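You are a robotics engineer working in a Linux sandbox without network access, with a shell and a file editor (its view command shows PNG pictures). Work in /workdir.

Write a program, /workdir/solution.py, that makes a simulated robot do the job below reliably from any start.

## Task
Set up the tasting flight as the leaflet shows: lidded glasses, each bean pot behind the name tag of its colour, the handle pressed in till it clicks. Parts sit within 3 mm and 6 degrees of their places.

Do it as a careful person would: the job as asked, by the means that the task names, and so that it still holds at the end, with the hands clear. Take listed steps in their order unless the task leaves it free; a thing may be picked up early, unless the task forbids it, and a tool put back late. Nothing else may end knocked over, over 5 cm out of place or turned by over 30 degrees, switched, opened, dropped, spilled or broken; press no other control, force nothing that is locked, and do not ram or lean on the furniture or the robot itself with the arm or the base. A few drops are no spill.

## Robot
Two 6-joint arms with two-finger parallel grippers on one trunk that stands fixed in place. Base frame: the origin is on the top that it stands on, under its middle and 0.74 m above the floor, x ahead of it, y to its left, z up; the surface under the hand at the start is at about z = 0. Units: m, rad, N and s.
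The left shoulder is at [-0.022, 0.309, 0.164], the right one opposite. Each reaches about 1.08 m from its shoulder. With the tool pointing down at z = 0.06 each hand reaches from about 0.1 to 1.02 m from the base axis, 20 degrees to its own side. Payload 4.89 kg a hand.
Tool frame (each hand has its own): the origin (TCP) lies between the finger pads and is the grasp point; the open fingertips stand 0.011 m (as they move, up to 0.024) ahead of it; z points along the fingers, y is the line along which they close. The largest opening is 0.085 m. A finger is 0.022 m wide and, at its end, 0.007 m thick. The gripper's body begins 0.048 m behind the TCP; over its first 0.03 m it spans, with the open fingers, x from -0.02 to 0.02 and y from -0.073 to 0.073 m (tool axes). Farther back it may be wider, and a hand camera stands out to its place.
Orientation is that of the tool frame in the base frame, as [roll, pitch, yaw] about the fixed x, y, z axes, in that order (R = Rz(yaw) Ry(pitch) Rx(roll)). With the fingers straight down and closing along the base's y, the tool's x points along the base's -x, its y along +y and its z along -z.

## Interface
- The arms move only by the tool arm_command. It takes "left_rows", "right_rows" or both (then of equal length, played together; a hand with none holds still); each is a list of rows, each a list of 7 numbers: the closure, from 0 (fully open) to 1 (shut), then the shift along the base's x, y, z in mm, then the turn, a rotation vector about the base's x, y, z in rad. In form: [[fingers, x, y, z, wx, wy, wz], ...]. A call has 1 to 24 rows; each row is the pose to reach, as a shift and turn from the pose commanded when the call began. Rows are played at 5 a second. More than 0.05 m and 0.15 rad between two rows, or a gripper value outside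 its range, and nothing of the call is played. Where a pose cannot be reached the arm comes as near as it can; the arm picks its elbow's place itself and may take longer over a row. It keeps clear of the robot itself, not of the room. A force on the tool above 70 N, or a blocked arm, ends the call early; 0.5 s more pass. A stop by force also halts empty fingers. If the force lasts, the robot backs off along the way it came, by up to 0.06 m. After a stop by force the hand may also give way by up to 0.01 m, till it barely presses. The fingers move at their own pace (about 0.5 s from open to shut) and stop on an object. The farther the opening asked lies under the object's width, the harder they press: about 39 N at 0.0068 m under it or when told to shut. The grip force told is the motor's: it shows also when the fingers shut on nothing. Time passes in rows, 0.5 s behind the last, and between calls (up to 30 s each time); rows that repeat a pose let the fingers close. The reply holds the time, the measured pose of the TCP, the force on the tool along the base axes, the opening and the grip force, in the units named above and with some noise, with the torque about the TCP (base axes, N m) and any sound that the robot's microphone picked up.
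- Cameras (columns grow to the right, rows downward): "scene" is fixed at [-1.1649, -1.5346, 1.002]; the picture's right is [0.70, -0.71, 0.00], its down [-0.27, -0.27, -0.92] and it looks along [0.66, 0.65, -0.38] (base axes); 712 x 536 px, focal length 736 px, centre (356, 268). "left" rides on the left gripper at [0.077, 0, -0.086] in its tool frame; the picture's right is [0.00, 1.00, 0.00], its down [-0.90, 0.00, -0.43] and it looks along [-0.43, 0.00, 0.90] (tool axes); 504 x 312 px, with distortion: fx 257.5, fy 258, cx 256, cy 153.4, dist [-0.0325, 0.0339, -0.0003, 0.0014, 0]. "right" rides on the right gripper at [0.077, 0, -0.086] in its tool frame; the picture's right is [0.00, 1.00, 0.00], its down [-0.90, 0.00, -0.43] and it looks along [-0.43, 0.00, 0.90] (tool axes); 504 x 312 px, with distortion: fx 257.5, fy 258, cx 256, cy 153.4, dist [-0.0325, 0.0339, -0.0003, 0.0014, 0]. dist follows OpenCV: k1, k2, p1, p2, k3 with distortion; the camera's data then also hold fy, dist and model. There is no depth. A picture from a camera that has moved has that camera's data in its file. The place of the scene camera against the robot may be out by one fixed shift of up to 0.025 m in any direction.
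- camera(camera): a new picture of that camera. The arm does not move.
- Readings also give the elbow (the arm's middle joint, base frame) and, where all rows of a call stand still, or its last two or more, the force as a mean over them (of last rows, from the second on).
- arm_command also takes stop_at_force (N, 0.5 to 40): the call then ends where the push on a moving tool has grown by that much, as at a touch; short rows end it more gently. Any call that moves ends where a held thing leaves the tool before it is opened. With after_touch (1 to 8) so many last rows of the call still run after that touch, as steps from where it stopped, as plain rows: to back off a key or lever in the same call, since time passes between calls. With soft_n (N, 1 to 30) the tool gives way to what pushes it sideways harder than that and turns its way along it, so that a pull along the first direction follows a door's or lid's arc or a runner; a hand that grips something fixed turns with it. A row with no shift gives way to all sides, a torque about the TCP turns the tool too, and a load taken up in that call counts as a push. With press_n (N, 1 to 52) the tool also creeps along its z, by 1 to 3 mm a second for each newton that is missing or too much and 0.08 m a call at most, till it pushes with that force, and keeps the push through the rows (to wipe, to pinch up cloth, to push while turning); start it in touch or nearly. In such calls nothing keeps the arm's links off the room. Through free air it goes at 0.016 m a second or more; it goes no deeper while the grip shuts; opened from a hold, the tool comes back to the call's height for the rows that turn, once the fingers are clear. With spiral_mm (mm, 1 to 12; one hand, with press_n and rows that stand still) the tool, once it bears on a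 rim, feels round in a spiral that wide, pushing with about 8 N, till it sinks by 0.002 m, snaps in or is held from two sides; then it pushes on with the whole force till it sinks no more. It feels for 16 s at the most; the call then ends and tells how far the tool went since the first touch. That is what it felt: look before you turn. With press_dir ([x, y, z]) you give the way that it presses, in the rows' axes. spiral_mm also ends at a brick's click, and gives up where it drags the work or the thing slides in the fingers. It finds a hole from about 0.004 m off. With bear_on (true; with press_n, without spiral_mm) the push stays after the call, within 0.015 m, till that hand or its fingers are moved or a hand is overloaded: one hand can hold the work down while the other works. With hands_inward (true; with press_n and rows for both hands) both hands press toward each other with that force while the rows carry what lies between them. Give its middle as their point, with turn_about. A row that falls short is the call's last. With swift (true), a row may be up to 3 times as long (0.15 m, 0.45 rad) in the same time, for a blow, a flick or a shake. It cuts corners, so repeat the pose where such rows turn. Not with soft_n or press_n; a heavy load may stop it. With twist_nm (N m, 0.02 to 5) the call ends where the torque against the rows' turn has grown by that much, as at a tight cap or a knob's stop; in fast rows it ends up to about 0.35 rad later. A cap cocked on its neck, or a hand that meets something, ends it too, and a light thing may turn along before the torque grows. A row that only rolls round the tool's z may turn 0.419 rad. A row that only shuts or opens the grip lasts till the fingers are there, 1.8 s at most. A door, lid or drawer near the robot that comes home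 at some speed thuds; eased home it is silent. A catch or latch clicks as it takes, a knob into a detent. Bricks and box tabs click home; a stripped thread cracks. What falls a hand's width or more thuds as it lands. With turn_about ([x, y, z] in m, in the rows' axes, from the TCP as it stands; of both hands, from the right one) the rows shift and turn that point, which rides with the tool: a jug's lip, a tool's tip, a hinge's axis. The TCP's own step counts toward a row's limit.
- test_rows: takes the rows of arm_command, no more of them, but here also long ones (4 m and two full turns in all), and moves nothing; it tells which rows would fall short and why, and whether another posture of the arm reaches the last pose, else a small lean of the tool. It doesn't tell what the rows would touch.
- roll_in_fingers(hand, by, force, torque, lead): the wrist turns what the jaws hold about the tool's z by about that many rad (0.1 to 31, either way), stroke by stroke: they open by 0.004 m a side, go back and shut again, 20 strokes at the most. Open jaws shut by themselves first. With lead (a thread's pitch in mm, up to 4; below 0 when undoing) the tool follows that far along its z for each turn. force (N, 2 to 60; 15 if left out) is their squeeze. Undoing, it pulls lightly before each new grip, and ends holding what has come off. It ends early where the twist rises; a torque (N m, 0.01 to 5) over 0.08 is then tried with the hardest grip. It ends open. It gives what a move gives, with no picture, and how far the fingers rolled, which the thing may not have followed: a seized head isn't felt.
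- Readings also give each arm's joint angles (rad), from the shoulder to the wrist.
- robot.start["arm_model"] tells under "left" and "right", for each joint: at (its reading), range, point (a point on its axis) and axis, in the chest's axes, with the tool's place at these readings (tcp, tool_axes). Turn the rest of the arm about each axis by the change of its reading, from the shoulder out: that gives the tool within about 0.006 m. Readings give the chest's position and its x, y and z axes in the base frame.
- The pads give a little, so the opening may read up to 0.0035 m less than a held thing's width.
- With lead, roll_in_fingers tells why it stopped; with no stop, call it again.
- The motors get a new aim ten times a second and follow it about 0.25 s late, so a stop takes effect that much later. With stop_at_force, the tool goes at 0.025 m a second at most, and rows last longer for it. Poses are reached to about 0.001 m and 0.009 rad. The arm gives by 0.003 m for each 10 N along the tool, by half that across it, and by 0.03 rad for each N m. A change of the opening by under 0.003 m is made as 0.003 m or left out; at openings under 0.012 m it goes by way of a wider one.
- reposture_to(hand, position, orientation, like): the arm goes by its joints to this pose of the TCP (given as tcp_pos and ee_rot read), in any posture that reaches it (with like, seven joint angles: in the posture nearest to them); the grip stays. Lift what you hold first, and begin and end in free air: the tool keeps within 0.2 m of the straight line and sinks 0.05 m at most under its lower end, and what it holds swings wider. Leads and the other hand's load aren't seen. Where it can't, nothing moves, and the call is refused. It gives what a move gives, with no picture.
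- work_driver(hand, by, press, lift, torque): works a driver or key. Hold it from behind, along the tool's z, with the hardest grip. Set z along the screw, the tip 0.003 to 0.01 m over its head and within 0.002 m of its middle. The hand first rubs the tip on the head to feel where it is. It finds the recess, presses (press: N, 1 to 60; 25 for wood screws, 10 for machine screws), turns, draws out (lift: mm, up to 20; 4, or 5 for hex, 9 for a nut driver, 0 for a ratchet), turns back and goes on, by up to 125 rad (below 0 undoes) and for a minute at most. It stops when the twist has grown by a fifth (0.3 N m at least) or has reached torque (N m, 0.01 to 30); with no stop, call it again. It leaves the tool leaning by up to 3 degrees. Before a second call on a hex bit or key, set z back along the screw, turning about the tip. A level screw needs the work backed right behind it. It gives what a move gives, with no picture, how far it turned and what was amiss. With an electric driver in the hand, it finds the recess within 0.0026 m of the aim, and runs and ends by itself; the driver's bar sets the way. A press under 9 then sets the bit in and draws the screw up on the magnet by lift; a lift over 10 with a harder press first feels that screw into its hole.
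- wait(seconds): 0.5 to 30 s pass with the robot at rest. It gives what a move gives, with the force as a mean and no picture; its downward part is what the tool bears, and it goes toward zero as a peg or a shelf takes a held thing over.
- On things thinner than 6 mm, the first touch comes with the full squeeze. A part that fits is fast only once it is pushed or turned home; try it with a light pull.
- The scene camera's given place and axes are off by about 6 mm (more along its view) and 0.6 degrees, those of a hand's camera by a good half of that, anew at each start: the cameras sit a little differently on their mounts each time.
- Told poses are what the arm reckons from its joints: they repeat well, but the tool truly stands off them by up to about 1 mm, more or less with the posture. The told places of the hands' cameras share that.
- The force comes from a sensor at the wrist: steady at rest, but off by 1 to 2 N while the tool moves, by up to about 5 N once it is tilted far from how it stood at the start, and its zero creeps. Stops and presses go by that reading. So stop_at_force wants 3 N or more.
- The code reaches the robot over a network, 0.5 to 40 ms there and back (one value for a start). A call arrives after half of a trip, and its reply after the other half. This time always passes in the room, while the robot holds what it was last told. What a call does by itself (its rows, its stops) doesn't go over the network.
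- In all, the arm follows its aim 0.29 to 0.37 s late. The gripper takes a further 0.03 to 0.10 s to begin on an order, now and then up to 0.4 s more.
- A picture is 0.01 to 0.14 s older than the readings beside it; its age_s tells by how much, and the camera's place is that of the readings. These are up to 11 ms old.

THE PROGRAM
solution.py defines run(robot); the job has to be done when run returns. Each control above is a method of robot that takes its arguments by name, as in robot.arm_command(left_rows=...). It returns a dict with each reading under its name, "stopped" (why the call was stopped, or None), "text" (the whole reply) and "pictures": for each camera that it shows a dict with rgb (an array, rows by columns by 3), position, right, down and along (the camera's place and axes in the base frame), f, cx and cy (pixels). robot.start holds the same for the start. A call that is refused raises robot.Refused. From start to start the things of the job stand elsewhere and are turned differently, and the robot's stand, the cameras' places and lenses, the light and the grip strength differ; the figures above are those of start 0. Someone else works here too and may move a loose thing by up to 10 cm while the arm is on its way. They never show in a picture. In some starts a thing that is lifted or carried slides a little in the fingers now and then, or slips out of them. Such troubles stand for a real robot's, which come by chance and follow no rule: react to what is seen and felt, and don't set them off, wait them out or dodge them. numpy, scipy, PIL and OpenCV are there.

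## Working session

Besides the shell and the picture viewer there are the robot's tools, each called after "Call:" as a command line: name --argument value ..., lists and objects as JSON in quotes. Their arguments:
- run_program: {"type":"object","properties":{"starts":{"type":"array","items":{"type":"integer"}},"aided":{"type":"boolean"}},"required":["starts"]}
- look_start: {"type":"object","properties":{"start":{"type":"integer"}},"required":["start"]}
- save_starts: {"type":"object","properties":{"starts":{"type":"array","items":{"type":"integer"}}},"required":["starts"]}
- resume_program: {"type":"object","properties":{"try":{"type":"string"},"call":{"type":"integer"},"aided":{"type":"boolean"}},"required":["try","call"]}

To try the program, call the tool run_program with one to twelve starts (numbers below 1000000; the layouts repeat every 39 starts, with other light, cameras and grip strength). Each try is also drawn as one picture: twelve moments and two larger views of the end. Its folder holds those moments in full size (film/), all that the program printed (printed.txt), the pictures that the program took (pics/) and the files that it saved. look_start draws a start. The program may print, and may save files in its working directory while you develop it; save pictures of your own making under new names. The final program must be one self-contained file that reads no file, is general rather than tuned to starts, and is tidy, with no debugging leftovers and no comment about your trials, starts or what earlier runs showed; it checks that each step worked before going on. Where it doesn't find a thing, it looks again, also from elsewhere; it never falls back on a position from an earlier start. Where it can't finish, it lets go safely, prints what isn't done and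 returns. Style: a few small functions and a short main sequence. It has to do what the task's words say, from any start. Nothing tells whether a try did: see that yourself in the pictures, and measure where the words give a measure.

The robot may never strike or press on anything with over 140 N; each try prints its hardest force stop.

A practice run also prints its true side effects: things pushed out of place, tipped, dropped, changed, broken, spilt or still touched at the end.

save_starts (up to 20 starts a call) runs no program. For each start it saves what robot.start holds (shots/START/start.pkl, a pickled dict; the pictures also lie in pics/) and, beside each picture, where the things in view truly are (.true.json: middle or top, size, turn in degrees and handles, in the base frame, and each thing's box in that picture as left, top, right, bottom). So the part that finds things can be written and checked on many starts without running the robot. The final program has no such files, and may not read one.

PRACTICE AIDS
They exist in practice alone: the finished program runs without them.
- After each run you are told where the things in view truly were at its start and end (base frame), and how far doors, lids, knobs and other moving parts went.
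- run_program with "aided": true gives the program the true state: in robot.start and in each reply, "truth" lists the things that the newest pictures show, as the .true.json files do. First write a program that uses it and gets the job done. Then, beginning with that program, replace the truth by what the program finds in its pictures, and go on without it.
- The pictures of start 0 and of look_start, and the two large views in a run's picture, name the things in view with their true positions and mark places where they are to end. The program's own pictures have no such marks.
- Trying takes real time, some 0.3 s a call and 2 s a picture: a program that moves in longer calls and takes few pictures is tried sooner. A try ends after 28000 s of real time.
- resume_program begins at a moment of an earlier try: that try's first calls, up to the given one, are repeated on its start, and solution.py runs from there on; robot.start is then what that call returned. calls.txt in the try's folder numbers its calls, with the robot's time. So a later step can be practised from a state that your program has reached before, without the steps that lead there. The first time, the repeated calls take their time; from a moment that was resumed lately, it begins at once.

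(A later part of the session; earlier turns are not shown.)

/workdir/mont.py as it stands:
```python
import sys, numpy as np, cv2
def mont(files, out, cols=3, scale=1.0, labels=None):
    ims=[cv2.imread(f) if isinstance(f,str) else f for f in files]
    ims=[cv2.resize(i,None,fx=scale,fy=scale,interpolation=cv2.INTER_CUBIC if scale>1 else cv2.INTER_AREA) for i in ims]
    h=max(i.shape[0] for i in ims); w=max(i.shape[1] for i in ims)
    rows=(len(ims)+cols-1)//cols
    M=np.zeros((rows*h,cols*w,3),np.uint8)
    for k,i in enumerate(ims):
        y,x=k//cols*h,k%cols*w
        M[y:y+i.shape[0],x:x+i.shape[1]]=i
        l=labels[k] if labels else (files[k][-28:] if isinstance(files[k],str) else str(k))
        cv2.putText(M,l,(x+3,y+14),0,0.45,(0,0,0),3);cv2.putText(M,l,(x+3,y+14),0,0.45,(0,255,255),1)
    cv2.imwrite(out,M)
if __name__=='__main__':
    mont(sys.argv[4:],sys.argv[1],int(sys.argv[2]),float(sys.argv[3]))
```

```bash
cd /workdir; cat > tab.py <<'E'
import json,pickle,numpy as np,collections
R=collections.defaultdict(list)
for s in range(40):
    T={}
    th=[]
    for c in ['scene','left','right']:
        d=json.load(open(f'shots/{s}/pics/000_{c}.true.json'))
        for t in d['things']:
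            k=(t['name'],tuple(t['centre']))
            if k not in T: T[k]=t
    st=pickle.load(open(f'shots/{s}/start.pkl','rb'))
    b=[t for t in T.values() if t['name']=='flight board'][0]
    print(s,len(T),'board',b['centre'][:2],b['yaw'],'L',np.round(st['left_tcp_pos'],2),'R',np.round(st['right_tcp_pos'],2), 'base',st['arm_model']['left']['point'][0], 'cam',np.round(st['pictures']['scene']['position'],2), st['pictures']['left']['f'],st['pictures']['left']['rgb'].shape)
    for t in T.values(): R[t['name']].append(t['centre']+t['size']+[t['yaw']])
for k,v in R.items():
    v=np.array(v); print(k,len(v),v.min(0),v.max(0))
E
python3 tab.py; python3 mont.py v/s1.png 5 0.55 shots/{20,21,22,23,24,25,26,27,28,29,30,31,32,33,34,35,36,37,38,39}/pics/000_scene.png
```

```text
0 16 board [0.265, -0.008] -85.0 L [ 0.47 -0.05  0.29] R [ 0.4  -0.51  0.32] base [0.06, 0.42, 0.0] cam [-1.16 -1.53  1.  ] 257.5 (312, 504, 3)
1 16 board [0.262, 0.096] -84.0 L [0.55 0.12 0.3 ] R [ 0.51 -0.49  0.28] base [0.06, 0.42, 0.0] cam [0.21 0.91 0.87] 257.5 (312, 504, 3)
2 16 board [0.231, 0.023] 81.0 L [ 0.39 -0.04  0.35] R [ 0.34 -0.49  0.26] base [0.06, 0.42, 0.0] cam [0.07 0.81 0.65] 257.5 (312, 504, 3)
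3 16 board [0.206, -0.171] -8.0 L [ 0.47 -0.07  0.26] R [ 0.44 -0.49  0.29] base [0.06, 0.42, 0.0] cam [0.03 0.78 0.7 ] 257.5 (312, 504, 3)
4 16 board [0.285, 0.066] -115.0 L [ 0.47 -0.03  0.26] R [ 0.43 -0.51  0.26] base [0.06, 0.42, 0.0] cam [-0.03  0.43  1.43] 257.5 (312, 504, 3)
5 16 board [0.289, 0.153] -92.0 L [0.54 0.16 0.28] R [ 0.62 -0.4   0.27] base [0.06, 0.42, 0.0] cam [0.01 0.86 0.75] 257.5 (312, 504, 3)
6 16 board [0.253, -0.014] -75.0 L [ 0.39 -0.    0.35] R [ 0.46 -0.53  0.29] base [0.06, 0.42, 0.0] cam [-0.17  0.03  1.5 ] 257.5 (312, 504, 3)
7 16 board [0.314, -0.032] -91.0 L [0.45 0.43 0.27] R [ 0.39 -0.47  0.34] base [0.06, 0.42, 0.0] cam [ 0.18 -0.34  1.04] 257.5 (312, 504, 3)
8 16 board [0.255, 0.069] 51.0 L [ 0.39 -0.02  0.33] R [ 0.45 -0.57  0.28] base [0.06, 0.42, 0.0] cam [0.01 0.35 1.48] 257.5 (312, 504, 3)
9 16 board [0.21, 0.083] 68.0 L [0.47 0.47 0.27] R [ 0.47 -0.38  0.29] base [0.06, 0.42, 0.0] cam [-0.02  0.07  1.16] 257.5 (312, 504, 3)
10 16 board [0.299, -0.001] -97.0 L [0.56 0.02 0.27] R [ 0.42 -0.46  0.26] base [0.06, 0.42, 0.0] cam [0.14 0.84 0.5 ] 257.5 (312, 504, 3)
11 16 board [0.263, -0.065] 67.0 L [ 0.38 -0.06  0.28] R [ 0.44 -0.46  0.27] base [0.06, 0.42, 0.0] cam [0.07 0.09 1.17] 257.5 (312, 504, 3)
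12 16 board [0.271, -0.045] -79.0 L [ 0.56 -0.02  0.33] R [ 0.43 -0.65  0.26] base [0.06, 0.42, 0.0] cam [ 0.05 -0.38  1.16] 257.5 (312, 504, 3)
13 16 board [0.261, -0.106] 68.0 L [ 0.47 -0.07  0.26] R [ 0.21 -0.74  0.26] base [0.06, 0.42, 0.0] cam [-0.55  0.62  0.99] 257.5 (312, 504, 3)
14 16 board [0.269, 0.008] -123.0 L [ 0.56 -0.06  0.3 ] R [ 0.51 -0.57  0.34] base [0.06, 0.42, 0.0] cam [ 0.06 -0.31  1.16] 257.5 (312, 504, 3)
15 16 board [0.359, -0.049] -73.0 L [0.48 0.01 0.3 ] R [ 0.47 -0.61  0.25] base [0.06, 0.42, 0.0] cam [0.   0.81 0.49] 257.5 (312, 504, 3)
16 16 board [0.315, 0.138] -95.0 L [0.54 0.15 0.33] R [ 0.65 -0.28  0.27] base [0.06, 0.42, 0.0] cam [0.35 0.86 0.88] 257.5 (312, 504, 3)
17 16 board [0.272, -0.043] 107.0 L [ 0.55 -0.09  0.28] R [ 0.4  -0.52  0.34] base [0.06, 0.42, 0.0] cam [ 0.03 -0.18  1.13] 257.5 (312, 504, 3)
18 16 board [0.261, 0.154] -103.0 L [0.53 0.17 0.34] R [ 0.61 -0.29  0.33] base [0.06, 0.42, 0.0] cam [-0.06  0.44  1.48] 257.5 (312, 504, 3)
19 16 board [0.239, 0.049] 99.0 L [0.56 0.03 0.27] R [ 0.53 -0.49  0.35] base [0.06, 0.42, 0.0] cam [-0.71  0.69  1.45] 257.5 (312, 504, 3)
20 16 board [0.27, 0.059] -102.0 L [ 0.47 -0.01  0.3 ] R [ 0.42 -0.5   0.33] base [0.06, 0.42, 0.0] cam [0.15 0.84 0.68] 257.5 (312, 504, 3)
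21 16 board [0.323, 0.025] -86.0 L [ 0.39 -0.02  0.35] R [ 0.5  -0.58  0.31] base [0.06, 0.42, 0.0] cam [ 0.32 -1.06  0.35] 257.5 (312, 504, 3)
22 16 board [0.17, 0.011] -83.0 L [ 0.47 -0.06  0.29] R [ 0.49 -0.61  0.33] base [0.06, 0.42, 0.0] cam [-0.19  0.68  1.24] 257.5 (312, 504, 3)
23 16 board [0.329, 0.063] -85.0 L [0.6  0.12 0.26] R [ 0.6  -0.52  0.34] base [0.06, 0.42, 0.0] cam [-0.46  0.56  1.21] 257.5 (312, 504, 3)
24 16 board [0.258, -0.021] -105.0 L [0.45 0.43 0.29] R [ 0.39 -0.46  0.31] base [0.06, 0.42, 0.0] cam [-0.04 -0.18  1.11] 257.5 (312, 504, 3)
25 16 board [0.184, 0.199] 10.0 L [0.53 0.18 0.27] R [ 0.61 -0.37  0.33] base [0.06, 0.42, 0.0] cam [0.13 0.91 0.75] 257.5 (312, 504, 3)
26 16 board [0.304, -0.048] -75.0 L [ 0.47 -0.05  0.28] R [ 0.5  -0.56  0.31] base [0.06, 0.42, 0.0] cam [ 0.05 -0.28  1.16] 257.5 (312, 504, 3)
27 16 board [0.315, 0.038] -93.0 L [0.46 0.48 0.26] R [ 0.6  -0.49  0.35] base [0.06, 0.42, 0.0] cam [-0.63 -0.79  1.39] 257.5 (312, 504, 3)
28 16 board [0.294, -0.033] -77.0 L [ 0.56 -0.    0.34] R [ 0.43 -0.47  0.26] base [0.06, 0.42, 0.0] cam [0.11 0.89 0.52] 257.5 (312, 504, 3)
29 16 board [0.257, 0.035] -71.0 L [0.56 0.03 0.32] R [ 0.43 -0.44  0.31] base [0.06, 0.42, 0.0] cam [0.03 0.49 1.48] 257.5 (312, 504, 3)
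30 16 board [0.247, 0.219] -5.0 L [0.55 0.11 0.29] R [ 0.57 -0.34  0.29] base [0.06, 0.42, 0.0] cam [0.04 0.86 0.69] 257.5 (312, 504, 3)
31 16 board [0.241, 0.011] -91.0 L [ 0.47 -0.03  0.29] R [ 0.42 -0.55  0.27] base [0.06, 0.42, 0.0] cam [-0.1  0.8  0.8] 257.5 (312, 504, 3)
32 16 board [0.291, -0.012] 103.0 L [ 0.47 -0.01  0.27] R [ 0.44 -0.46  0.27] base [0.06, 0.42, 0.0] cam [-0.79 -1.26  0.69] 257.5 (312, 504, 3)
33 16 board [0.222, -0.203] 171.0 L [ 0.39 -0.04  0.33] R [ 0.34 -0.93  0.27] base [0.06, 0.42, 0.0] cam [0.1  0.71 0.56] 257.5 (312, 504, 3)
34 16 board [0.233, -0.069] -98.0 L [ 0.47 -0.07  0.27] R [ 0.48 -0.57  0.34] base [0.06, 0.42, 0.0] cam [ 0.03 -0.36  1.13] 257.5 (312, 504, 3)
35 16 board [0.262, 0.12] 128.0 L [0.55 0.11 0.31] R [ 0.58 -0.3   0.34] base [0.06, 0.42, 0.0] cam [ 0.02 -0.13  1.08] 257.5 (312, 504, 3)
36 16 board [0.271, 0.098] -121.0 L [0.56 0.08 0.3 ] R [ 0.51 -0.37  0.34] base [0.06, 0.42, 0.0] cam [0.19 0.5  1.13] 257.5 (312, 504, 3)
37 16 board [0.295, -0.059] 90.0 L [ 0.47 -0.09  0.34] R [ 0.43 -0.44  0.3 ] base [0.06, 0.42, 0.0] cam [ 0.01 -0.21  1.03] 257.5 (312, 504, 3)
38 16 board [0.237, 0.14] -121.0 L [0.56 0.07 0.24] R [ 0.41 -0.39  0.3 ] base [0.06, 0.42, 0.0] cam [0.43 0.88 0.82] 257.5 (312, 504, 3)
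39 16 board [0.265, -0.008] -85.0 L [ 0.47 -0.04  0.28] R [ 0.44 -0.41  0.34] base [0.06, 0.42, 0.0] cam [-0.06 -0.08  1.08] 257.5 (312, 504, 3)
flight board 40 [ 1.70e-01 -2.03e-01  1.10e-02  3.60e-01  1.40e-01  2.20e-02 -1.23e+02] [3.59e-01 2.19e-01 1.10e-02 3.60e-01 1.40e-01 2.20e-02 1.71e+02]
tasting glass 153 [ 2.10e-02 -4.80e-02  3.00e-02  4.80e-02  4.80e-02  6.00e-02 -1.39e+02] [ 4.53e-01  5.31e-01  3.00e-02  4.80e-02  4.80e-02  6.00e-02 -4.20e+01]
aroma lid 159 [ 2.11e-01  3.20e-02  1.40e-02  5.10e-02  5.10e-02  2.70e-02 -1.72e+02] [6.27e-01 5.77e-01 1.40e-02 5.10e-02 5.10e-02 2.70e-02 1.75e+02]
red bean pot 39 [ 1.22e-01 -3.64e-01  1.60e-02  3.20e-02  3.20e-02  3.20e-02 -1.44e+02] [ 3.93e-01 -5.50e-02  1.60e-02  3.20e-02  3.20e-02  3.20e-02  1.54e+02]
red name tag 40 [ 1.78e-01 -5.34e-01  2.30e-02  4.40e-02  4.00e-03  4.00e-02 -1.20e+02] [ 4.81e-01 -1.66e-01  2.30e-02  4.40e-02  4.00e-03  4.00e-02 -7.50e+01]
orange bean pot 33 [ 7.20e-02 -4.01e-01  1.60e-02  3.20e-02  3.20e-02  3.20e-02 -1.09e+02] [3.21e-01 1.19e-01 1.60e-02 3.20e-02 3.20e-02 3.20e-02 1.09e+02]
orange name tag 40 [ 2.26e-01 -5.36e-01  2.30e-02  4.40e-02  4.00e-03  4.00e-02 -1.20e+02] [ 5.36e-01 -1.60e-01  2.30e-02  4.40e-02  4.00e-03  4.00e-02 -7.50e+01]
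purple bean pot 39 [ 7.90e-02 -5.11e-01  1.60e-02  3.20e-02  3.20e-02  3.20e-02 -1.76e+02] [ 4.15e-01 -1.34e-01  1.60e-02  3.20e-02  3.20e-02  3.20e-02  1.66e+02]
purple name tag 40 [ 2.1e-01 -4.7e-01  2.3e-02  4.4e-02  4.0e-03  4.0e-02 -1.2e+02] [ 4.70e-01 -1.03e-01  2.30e-02  4.40e-02  4.00e-03  4.00e-02 -7.50e+01]
green bean pot 32 [ 2.80e-02 -4.99e-01  1.60e-02  3.20e-02  3.20e-02  3.20e-02 -1.77e+02] [ 3.99e-01 -8.40e-02  1.60e-02  3.20e-02  3.20e-02  3.20e-02  1.68e+02]
green name tag 17 [ 4.39e-01 -3.68e-01  2.30e-02  4.40e-02  4.00e-03  4.00e-02 -9.80e+01] [ 5.17e-01 -1.62e-01  2.30e-02  4.40e-02  4.00e-03  4.00e-02 -7.50e+01]
carry handle 7 [ 3.85e-01 -1.00e-01  8.50e-02  3.35e-01  2.20e-02  1.62e-01 -9.60e+01] [ 4.85e-01  6.00e-02  8.50e-02  3.35e-01  2.20e-02  1.62e-01 -7.70e+01]
leaflet 1 [  0.684   0.295   0.133   0.42    0.193   0.265 -94.   ] [  0.684   0.295   0.133   0.42    0.193   0.265 -94.   ]
```

View /workdir/v/s1.png

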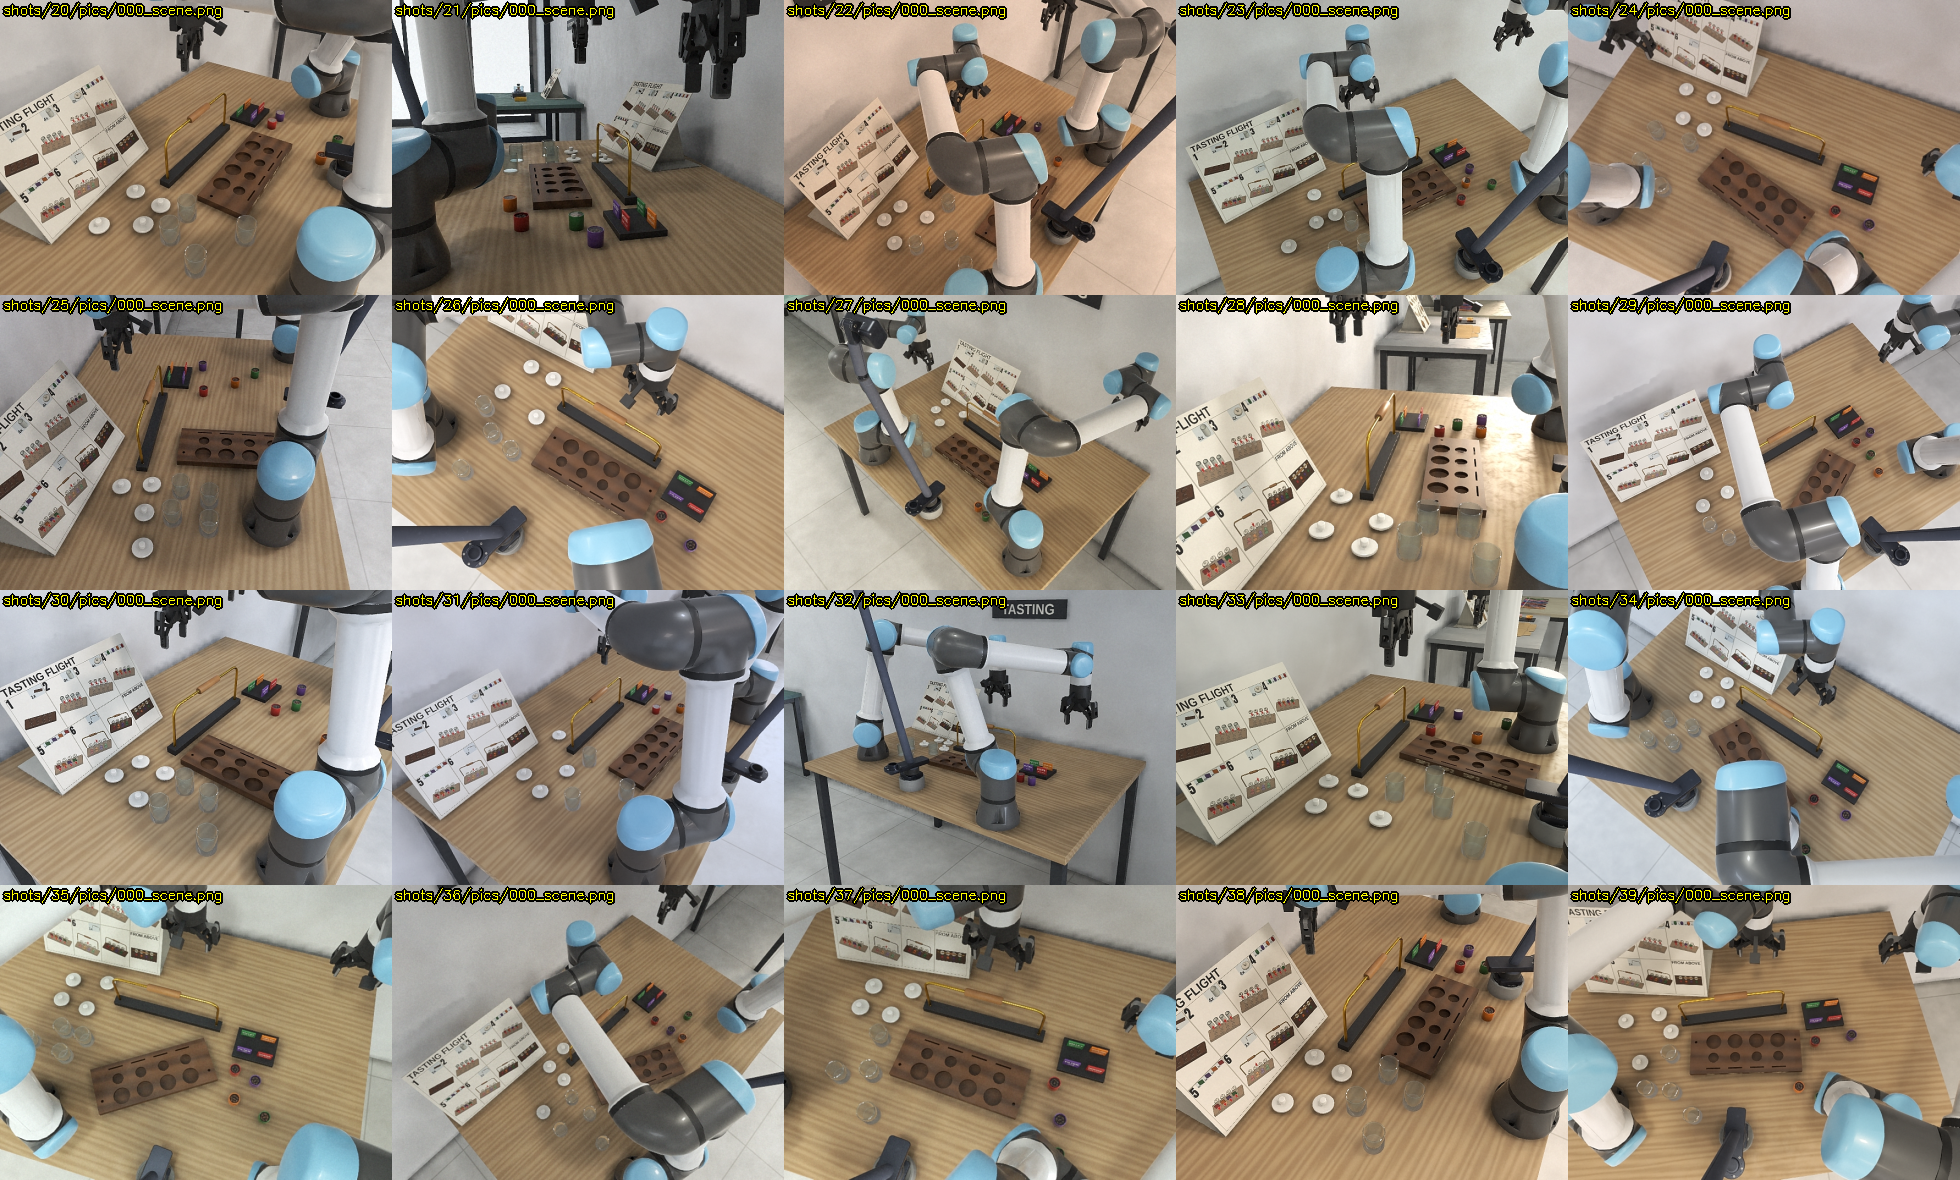

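```bash
cd /workdir; python3 -c "
import cv2
from mont import mont
ims=[]
for s,(x0,y0,x1,y1) in [(1,(0,100,280,520)),(10,(0,90,290,490)),(28,(0,130,290,530))]:
    ims.append(cv2.imread(f'shots/{s}/pics/000_scene.png')[y0:y1,x0:x1])
mont(ims,'v/a.png',3,2.3)
"; python3 mont.py v/s1.png 4 1 shots/{5,7,9,16,18,24,25,27}/pics/000_left.png
```

```text
(no output)
```

View /workdir/v/a.png

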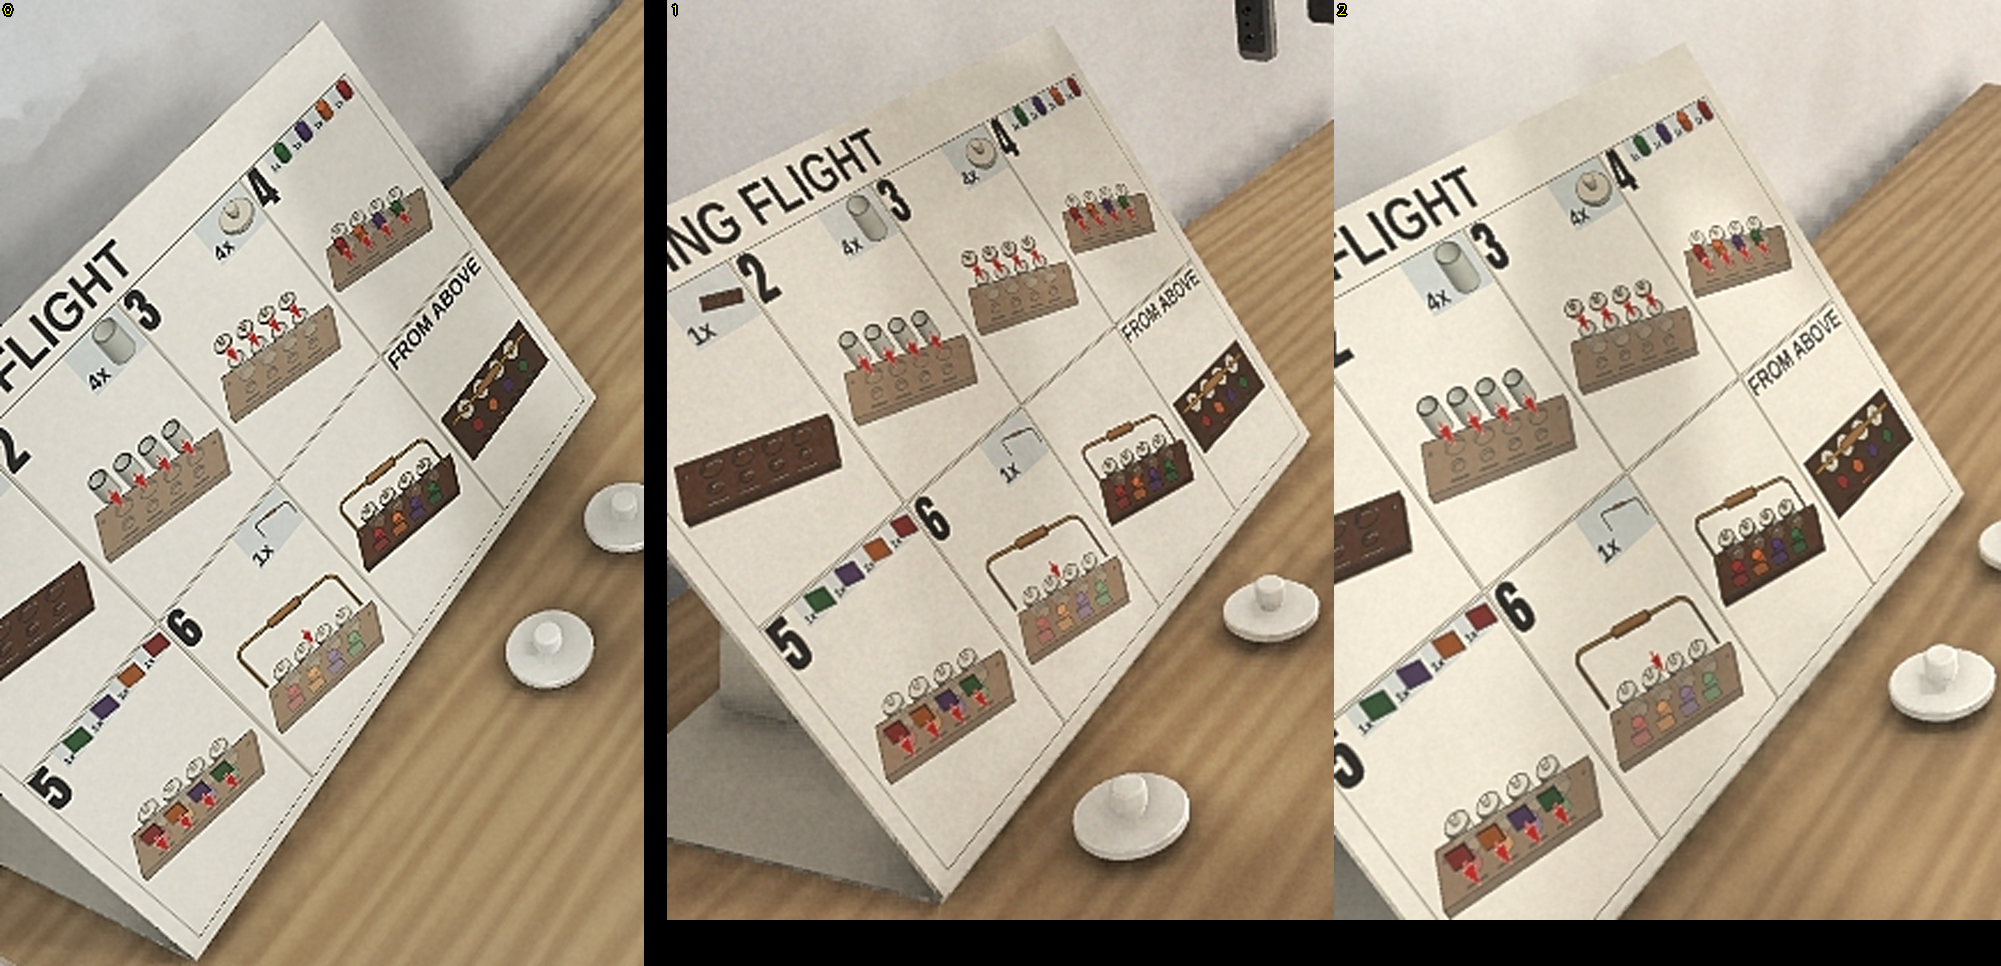

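View /workdir/v/s1.png

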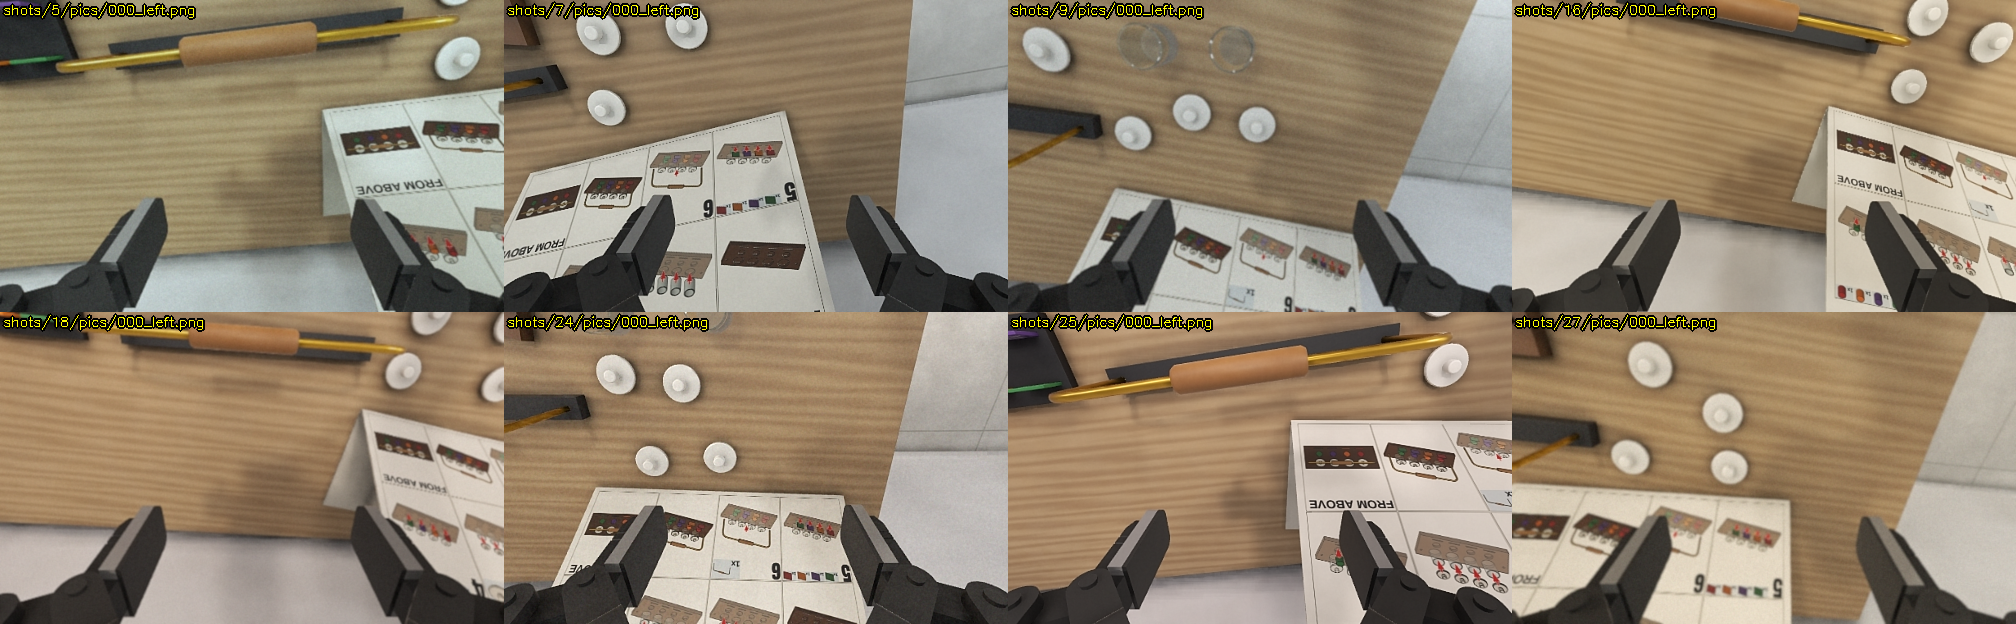

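```bash
cd /workdir; cat > devlib.py <<'E'
import numpy as np, pickle, time
from scipy.spatial.transform import Rotation as Rot
def down(yaw, tilt=0.0):
    return Rot.from_euler('z',yaw).as_matrix()@np.diag([1.,-1,-1])@Rot.from_euler('y',tilt).as_matrix()
class Dev:
    def __init__(s,robot):
        s.r=robot; s.last=robot.start; s.grip={'left':0.,'right':0.}; s.n=0; s.log=[]
    def pose(s,h):
        return np.array(s.last[h+'_tcp_pos']),Rot.from_euler('xyz',s.last[h+'_ee_rot']).as_matrix()
    def go(s,h,p,R=None,grip=None,step=0.045,turn=None,**kw):
        p0,R0=s.pose(h)
        if R is None: R=R0
        if grip is not None: s.grip[h]=grip
        d=np.array(p)-p0; w=Rot.from_matrix(R@R0.T).as_rotvec()
        n=int(max(1,np.ceil(np.linalg.norm(d)/step),np.ceil(np.linalg.norm(w)/0.14)))
        k=0
        while k<n:
            m=min(24,n-k)
            rows=[[s.grip[h],*(d*1000*(i+1)/n),*(w*(i+1)/n)] for i in range(m)]
            s.last=s.r.arm_command(**{h+'_rows':[list(map(float,r)) for r in rows]},**kw)
            k+=m
            if s.last['stopped']: print('STOP',s.last['stopped']); break
        p1,R1=s.pose(h)
        print(h,'go',np.round(p,4),'err mm',np.round((p1-p)*1000,1),'rot',np.round(Rot.from_matrix(R1@R.T).as_rotvec(),4),'t',s.last['time'],'pics',list(s.last.get('pictures',{})))
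        return s.last
    def snap(s,h,tag=''):
        r=s.r.camera(camera=h)
        s.log.append(dict(tag=tag,hand=h,pic=r['pictures'][h],read={k:v for k,v in r.items() if k!='pictures'},last={k:v for k,v in s.last.items() if k!='pictures'}))
        return r
    def save(s,name='log.pkl'):
        pickle.dump(s.log,open(name,'wb'))
E
cat devlib.py > solution.py; cat >> solution.py <<'E'
def run(robot):
    d=Dev(robot)
    print([k for k in dir(robot) if not k.startswith('_')])
    pi=np.pi
    r=d.go('left',[0.45,0.25,0.3],down(pi)); print(r['text']); print(r.keys())
    r=d.snap('left'); print(r['text']); print(r.keys())
    # leaflet
    d.go('left',[0.55,0.33,0.25],down(pi,-0.45)); d.snap('left','leaf')
    d.go('left',[0.56,0.42,0.22],down(pi,-0.45)); d.snap('left','leaf')
    d.go('left',[0.56,0.24,0.22],down(pi,-0.45)); d.snap('left','leaf')
    d.go('left',[0.57,0.24,0.15],down(pi,-0.45)); d.snap('left','leaf')
    d.go('left',[0.45,0.25,0.3],down(pi))
    d.go('left',[0.33,0.40,0.2],down(pi,0.3)); d.snap('left','glass')
    d.go('left',[0.33,0.096,0.25],down(pi,0.44)); d.snap('left','board')
    d.go('left',[0.30,0.096,0.15],down(pi,0.44)); d.snap('left','board')
    d.go('left',[0.30,0.0,0.08],down(pi,0.44)); d.snap('left','board')
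    d.go('left',[0.30,0.19,0.08],down(pi,0.44)); d.snap('left','board')
    d.go('left',[0.22,0.096,0.08],down(pi,0.0)); d.snap('left','board')
    d.go('left',[0.18,0.096,0.05],down(pi,-0.3)); d.snap('left','board')
    d.go('left',[0.18,0.096,0.25],down(pi,0))
    d.go('left',[0.4,0.3,0.3],down(pi,0))
    d.go('right',[0.3,-0.2,0.25],down(pi,0.2)); d.snap('right','pots')
    d.go('right',[0.3,-0.18,0.09],down(pi,0.0)); d.snap('right','tags')
    d.go('right',[0.3,-0.18,0.25],down(pi,0.0))
    d.go('right',[0.33,-0.2,0.25],down(0.2,0.0))
    d.go('right',[0.39,-0.2,0.09],down(0.2,0.0)); d.snap('right','tags back')
    d.go('right',[0.39,-0.2,0.3],down(0.2,0.0))
    print(robot.test_rows(right_rows=[[0,-200,0,-200,0,0,0],[0,-300,-200,-200,0,0,0]]))
    d.save()
E
```

```text
(no output)
```

Call:
run_program --starts '[1]'

```text
start 1: the program ran to its end; ended at 36 s after 37 calls; force stops 0; side effects: none; picture: runs/004_start1/film.png
truly, at the start (base frame, m): flight board middle [0.262, 0.096, 0.011], turned -84.0 degrees; tasting glass middle [0.249, 0.382, 0.03], turned -89.0 degrees; aroma lid middle [0.396, 0.354, 0.014], turned -111.0 degrees; red bean pot middle [0.255, -0.146, 0.016], turned -92.0 degrees; red name tag middle [0.319, -0.214, 0.023], turned -96.0 degrees; tasting glass middle [0.243, 0.464, 0.03], turned -110.0 degrees; aroma lid middle [0.423, 0.486, 0.014], turned -106.0 degrees; orange bean pot middle [0.097, -0.077, 0.016], turned -33.0 degrees; orange name tag middle [0.375, -0.22, 0.023], turned -96.0 degrees; tasting glass middle [0.32, 0.378, 0.03], turned -100.0 degrees; aroma lid middle [0.534, 0.365, 0.014], turned -98.0 degrees; purple bean pot middle [0.159, -0.134, 0.016], turned -29.0 degrees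; purple name tag middle [0.326, -0.151, 0.023], turned -96.0 degrees; tasting glass middle [0.341, 0.492, 0.03], turned -82.0 degrees; aroma lid middle [0.536, 0.467, 0.014], turned -81.0 degrees; green bean pot middle [0.246, -0.262, 0.016], turned 72.0 degrees
truly, at the end (base frame, m): flight board middle [0.262, 0.096, 0.011], turned -84.0 degrees; tasting glass middle [0.249, 0.382, 0.03], turned -89.0 degrees; aroma lid middle [0.396, 0.354, 0.014], turned -111.0 degrees; red bean pot middle [0.255, -0.146, 0.016], turned -92.0 degrees; red name tag middle [0.319, -0.214, 0.023], turned -96.0 degrees; tasting glass middle [0.243, 0.464, 0.03], turned -110.0 degrees; aroma lid middle [0.423, 0.486, 0.014], turned -106.0 degrees; orange bean pot middle [0.097, -0.077, 0.016], turned -33.0 degrees; orange name tag middle [0.375, -0.22, 0.023], turned -96.0 degrees; tasting glass middle [0.32, 0.378, 0.03], turned -100.0 degrees; aroma lid middle [0.534, 0.365, 0.014], turned -98.0 degrees; purple bean pot middle [0.159, -0.134, 0.016], turned -29.0 degrees; purple name tag middle [0.326, -0.151, 0.023], turned -96.0 degrees; tasting glass middle [0.341, 0.492, 0.03], turned -82.0 degrees; aroma lid middle [0.536, 0.467, 0.014], turned -81.0 degrees; green bean pot middle [0.246, -0.262, 0.016], turned 72.0 degrees
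width', 'right_grip_force', 'right_joint angles', 'right_elbow', "left joints allow a turn about the tool's z of", 'chest position', 'chest axes', 'pictures'])
taken
dict_keys(['stopped', 'text', 'taken', 'pictures'])
left go [0.55 0.33 0.25] err mm [-0.6  0.   0.8] rot [ 0.0032  0.001  -0.    ] t 3.0 pics []
left go [0.56 0.42 0.22] err mm [ 0.1  0.3 -0.6] rot [ 0.0014 -0.002  -0.0009] t 4.3 pics []
left go [0.56 0.24 0.22] err mm [ 0.4 -0.7  0.3] rot [0.0005 0.003  0.0038] t 6.0 pics []
left go [0.57 0.24 0.15] err mm [ 0.4  0.7 -0.4] rot [-0.0014  0.003  -0.0063] t 7.1 pics []
left go [0.45 0.25 0.3 ] err mm [-0.8 -0.5  0.2] rot [ 0.0036 -0.01    0.0036] t 8.8 pics []
left go [0.33 0.4  0.2 ] err mm [ 0.5 -0.1  0. ] rot [-0.0053  0.004  -0.0019] t 10.7 pics []
left go [0.33  0.096 0.25 ] err mm [-0.6  0.2 -0.1] rot [ 0.0033 -0.002   0.0001] t 12.9 pics []
left go [0.3   0.096 0.15 ] err mm [ 0.2  0.2 -0.1] rot [0.0004 0.001  0.0004] t 14.1 pics []
left go [0.3  0.   0.08] err mm [ 0.1 -0.7  0.3] rot [ 0.0032  0.002  -0.0009] t 15.4 pics []
left go [0.3  0.19 0.08] err mm [0.2 0.1 0.3] rot [-0.0033  0.      0.0011] t 17.1 pics []
left go [0.22  0.096 0.08 ] err mm [-0.4  0.7  0.2] rot [-0.0004 -0.002  -0.0016] t 18.6 pics []
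left go [0.18  0.096 0.05 ] err mm [ 0.3 -0.5 -0.5] rot [-0.0004  0.003  -0.0007] t 19.9 pics []
left go [0.18  0.096 0.25 ] err mm [-0.3  0.5 -0.3] rot [-0.0006 -0.      0.0016] t 21.6 pics []
left go [0.4 0.3 0.3] err mm [0.4 0.2 0.4] rot [-0.0036  0.003   0.0016] t 23.6 pics []
right go [ 0.3  -0.2   0.25] err mm [-0.6  0.3 -0.1] rot [-0.0016 -0.005   0.0019] t 26.1 pics []
right go [ 0.3  -0.18  0.09] err mm [0.2 0.  0.3] rot [-0.0016  0.005   0.0016] t 27.6 pics []
right go [ 0.3  -0.18  0.25] err mm [ 0.6 -0.2  0.2] rot [0.0016 0.     0.0016] t 29.1 pics []
right go [ 0.33 -0.2   0.25] err mm [-1.2 -0.2 -0.2] rot [0.0032 0.002  0.17  ] t 34.2 pics []
right go [ 0.39 -0.2   0.09] err mm [-53.2  -2.1 139.6] rot [0.0029 0.0029 0.153 ] t 35.0 pics []
right go [ 0.39 -0.2   0.3 ] err mm [-46.1  -3.5 -61.4] rot [0.0116 0.0053 0.144 ] t 35.9 pics []
{'stopped': None, 'text': 'right hand would fall short: row 1, 2 (row 1: joint 6 at its end (1 is at the shoulder); short by 0.248 m and 0.017 rad; no clear posture reaches the last pose from here)', 'right hand would fall short': 'row 1, 2 (row 1: joint 6 at its end (1 is at the shoulder); short by 0.248 m and 0.017 rad; no clear posture reaches the last pose from here)', 'pictures': {}}
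```

```bash
cd /workdir; ls runs/004_start1 runs/004_start1/pics; head -40 runs/004_start1/printed.txt; head -20 runs/004_start1/calls.txt; python3 -c "
import pickle,cv2
from mont import mont
L=pickle.load(open('runs/004_start1/log.pkl','rb'))
ims=[l['pic']['rgb'][:,:,::-1].copy() for l in L]
mont([i[::-1,::-1].copy() for i in ims[1:5]],'v/a.png',2,2)
mont(ims[5:9],'v/b.png',2,2)
mont(ims[9:],'v/c.png',2,2)
print(L[0]['read'])
"
```

```text
runs/004_start1:
calls.txt
film
film.png
log.pkl
pics
printed.txt
solution.py

runs/004_start1/pics:
000_left.json
000_left.png
000_right.json
000_right.png
000_scene.json
000_scene.png
002_left.json
002_left.png
004_left.json
004_left.png
006_left.json
006_left.png
009_left.json
009_left.png
011_left.json
011_left.png
014_left.json
014_left.png
017_left.json
017_left.png
019_left.json
019_left.png
021_left.json
021_left.png
023_left.json
023_left.png
026_left.json
026_left.png
028_left.json
028_left.png
033_right.json
033_right.png
035_right.json
035_right.png
041_right.json
041_right.png
['Refused', 'start']
left go [0.45 0.25 0.3 ] err mm [ 0.1  0.  -0.4] rot [-0.0036 -0.      0.0016] t 1.5 pics []
time: 1.5
left_tcp_pos: [0.4501, 0.25, 0.2996]
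left_ee_rot: [-3.138, 0.0, -3.14]
left_ft_force: [0.1, 0.1, 0.1]
left_wrist_torque: [0.0, 0.03, 0.0]
left_grip_width: 0.0853
left_grip_force: 0.1
left_joint angles: [0.089, -0.206, 0.0, 1.874, 1.67, 1.567, 0.091]
left_elbow: [-0.0271, 0.421, 0.5802]
right_tcp_pos: [0.5121, -0.493, 0.2811]
right_ee_rot: [-3.142, 0.0, -3.14]
right_ft_force: [-0.1, 0.0, -0.2]
right_wrist_torque: [0.0, -0.02, -0.01]
right_grip_width: 0.0853
right_grip_force: 0.0
right_joint angles: [-0.457, -0.115, 0.0, 1.848, 1.733, 1.571, -0.457]
right_elbow: [0.019, -0.3921, 0.586]
left joints allow a turn about the tool's z of: [3.142, -2.967]
chest position: [-0.0001, 0.0001, 0.164]
chest axes: [[1.0, 0.0001, 0.0], [-0.0001, 1.0, 0.0], [0.0, 0.0, 1.0]]
dict_keys(['stopped', 'text', 'time', 'left_tcp_pos', 'left_ee_rot', 'left_ft_force', 'left_wrist_torque', 'left_grip_width', 'left_grip_force', 'left_joint angles', 'left_elbow', 'right_tcp_pos', 'right_ee_rot', 'right_ft_force', 'right_wrist_torque', 'right_grip_width', 'right_grip_force', 'right_joint angles', 'right_elbow', "left joints allow a turn about the tool's z of", 'chest position', 'chest axes', 'pictures'])
taken
dict_keys(['stopped', 'text', 'taken', 'pictures'])
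left go [0.55 0.33 0.25] err mm [-0.6  0.   0.8] rot [ 0.0032  0.001  -0.    ] t 3.0 pics []
left go [0.56 0.42 0.22] err mm [ 0.1  0.3 -0.6] rot [ 0.0014 -0.002  -0.0009] t 4.3 pics []
left go [0.56 0.24 0.22] err mm [ 0.4 -0.7  0.3] rot [0.0005 0.003  0.0038] t 6.0 pics []
left go [0.57 0.24 0.15] err mm [ 0.4  0.7 -0.4] rot [-0.0014  0.003  -0.0063] t 7.1 pics []
left go [0.45 0.25 0.3 ] err mm [-0.8 -0.5  0.2] rot [ 0.0036 -0.01    0.0036] t 8.8 pics []
left go [0.33 0.4  0.2 ] err mm [ 0.5 -0.1  0. ] rot [-0.0053  0.004  -0.0019] t 10.7 pics []
left go [0.33  0.096 0.25 ] err mm [-0.6  0.2 -0.1] rot [ 0.0033 -0.002   0.0001] t 12.9 pics []
left go [0.3   0.096 0.15 ] err mm [ 0.2  0.2 -0.1] rot [0.0004 0.001  0.0004] t 14.1 pics []
left go [0.3  0.   0.08] err mm [ 0.1 -0.7  0.3] rot [ 0.0032  0.002  -0.0009] t 15.4 pics []
left go [0.3  0.19 0.08] err mm [0.2 0.1 0.3] rot [-0.0033  0.      0.0011] t 17.1 pics []
left go [0.22  0.096 0.08 ] err mm [-0.4  0.7  0.2] rot [-0.0004 -0.002  -0.0016] t 18.6 pics []
left go [0.18  0.096 0.05 ] err mm [ 0.3 -0.5 -0.5] rot [-0.0004  0.003  -0.0007] t 19.9 pics []
left go [0.18  0.096 0.25 ] err mm [-0.3  0.5 -0.3] rot [-0.0006 -0.      0.0016] t 21.6 pics []
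left go [0.4 0.3 0.3] err mm [0.4 0.2 0.4] rot [-0.0036  0.003   0.0016] t 23.6 pics []
right go [ 0.3  -0.2   0.25] err mm [-0.6  0.3 -0.1] rot [-0.0016 -0.005   0.0019] t 26.1 pics []
1 1.5 s arm_command
2 1.5 s camera
3 3.0 s arm_command
4 3.0 s camera
5 4.3 s arm_command
6 4.3 s camera
7 6.0 s arm_command
8 6.0 s camera
9 7.1 s arm_command
10 7.1 s camera
11 8.8 s arm_command
12 10.7 s arm_command
13 10.7 s camera
14 12.9 s arm_command
15 12.9 s camera
16 14.1 s arm_command
17 14.2 s camera
18 15.4 s arm_command
19 15.4 s camera
20 17.1 s arm_command
{'stopped': None, 'text': 'taken', 'taken': ''}
```

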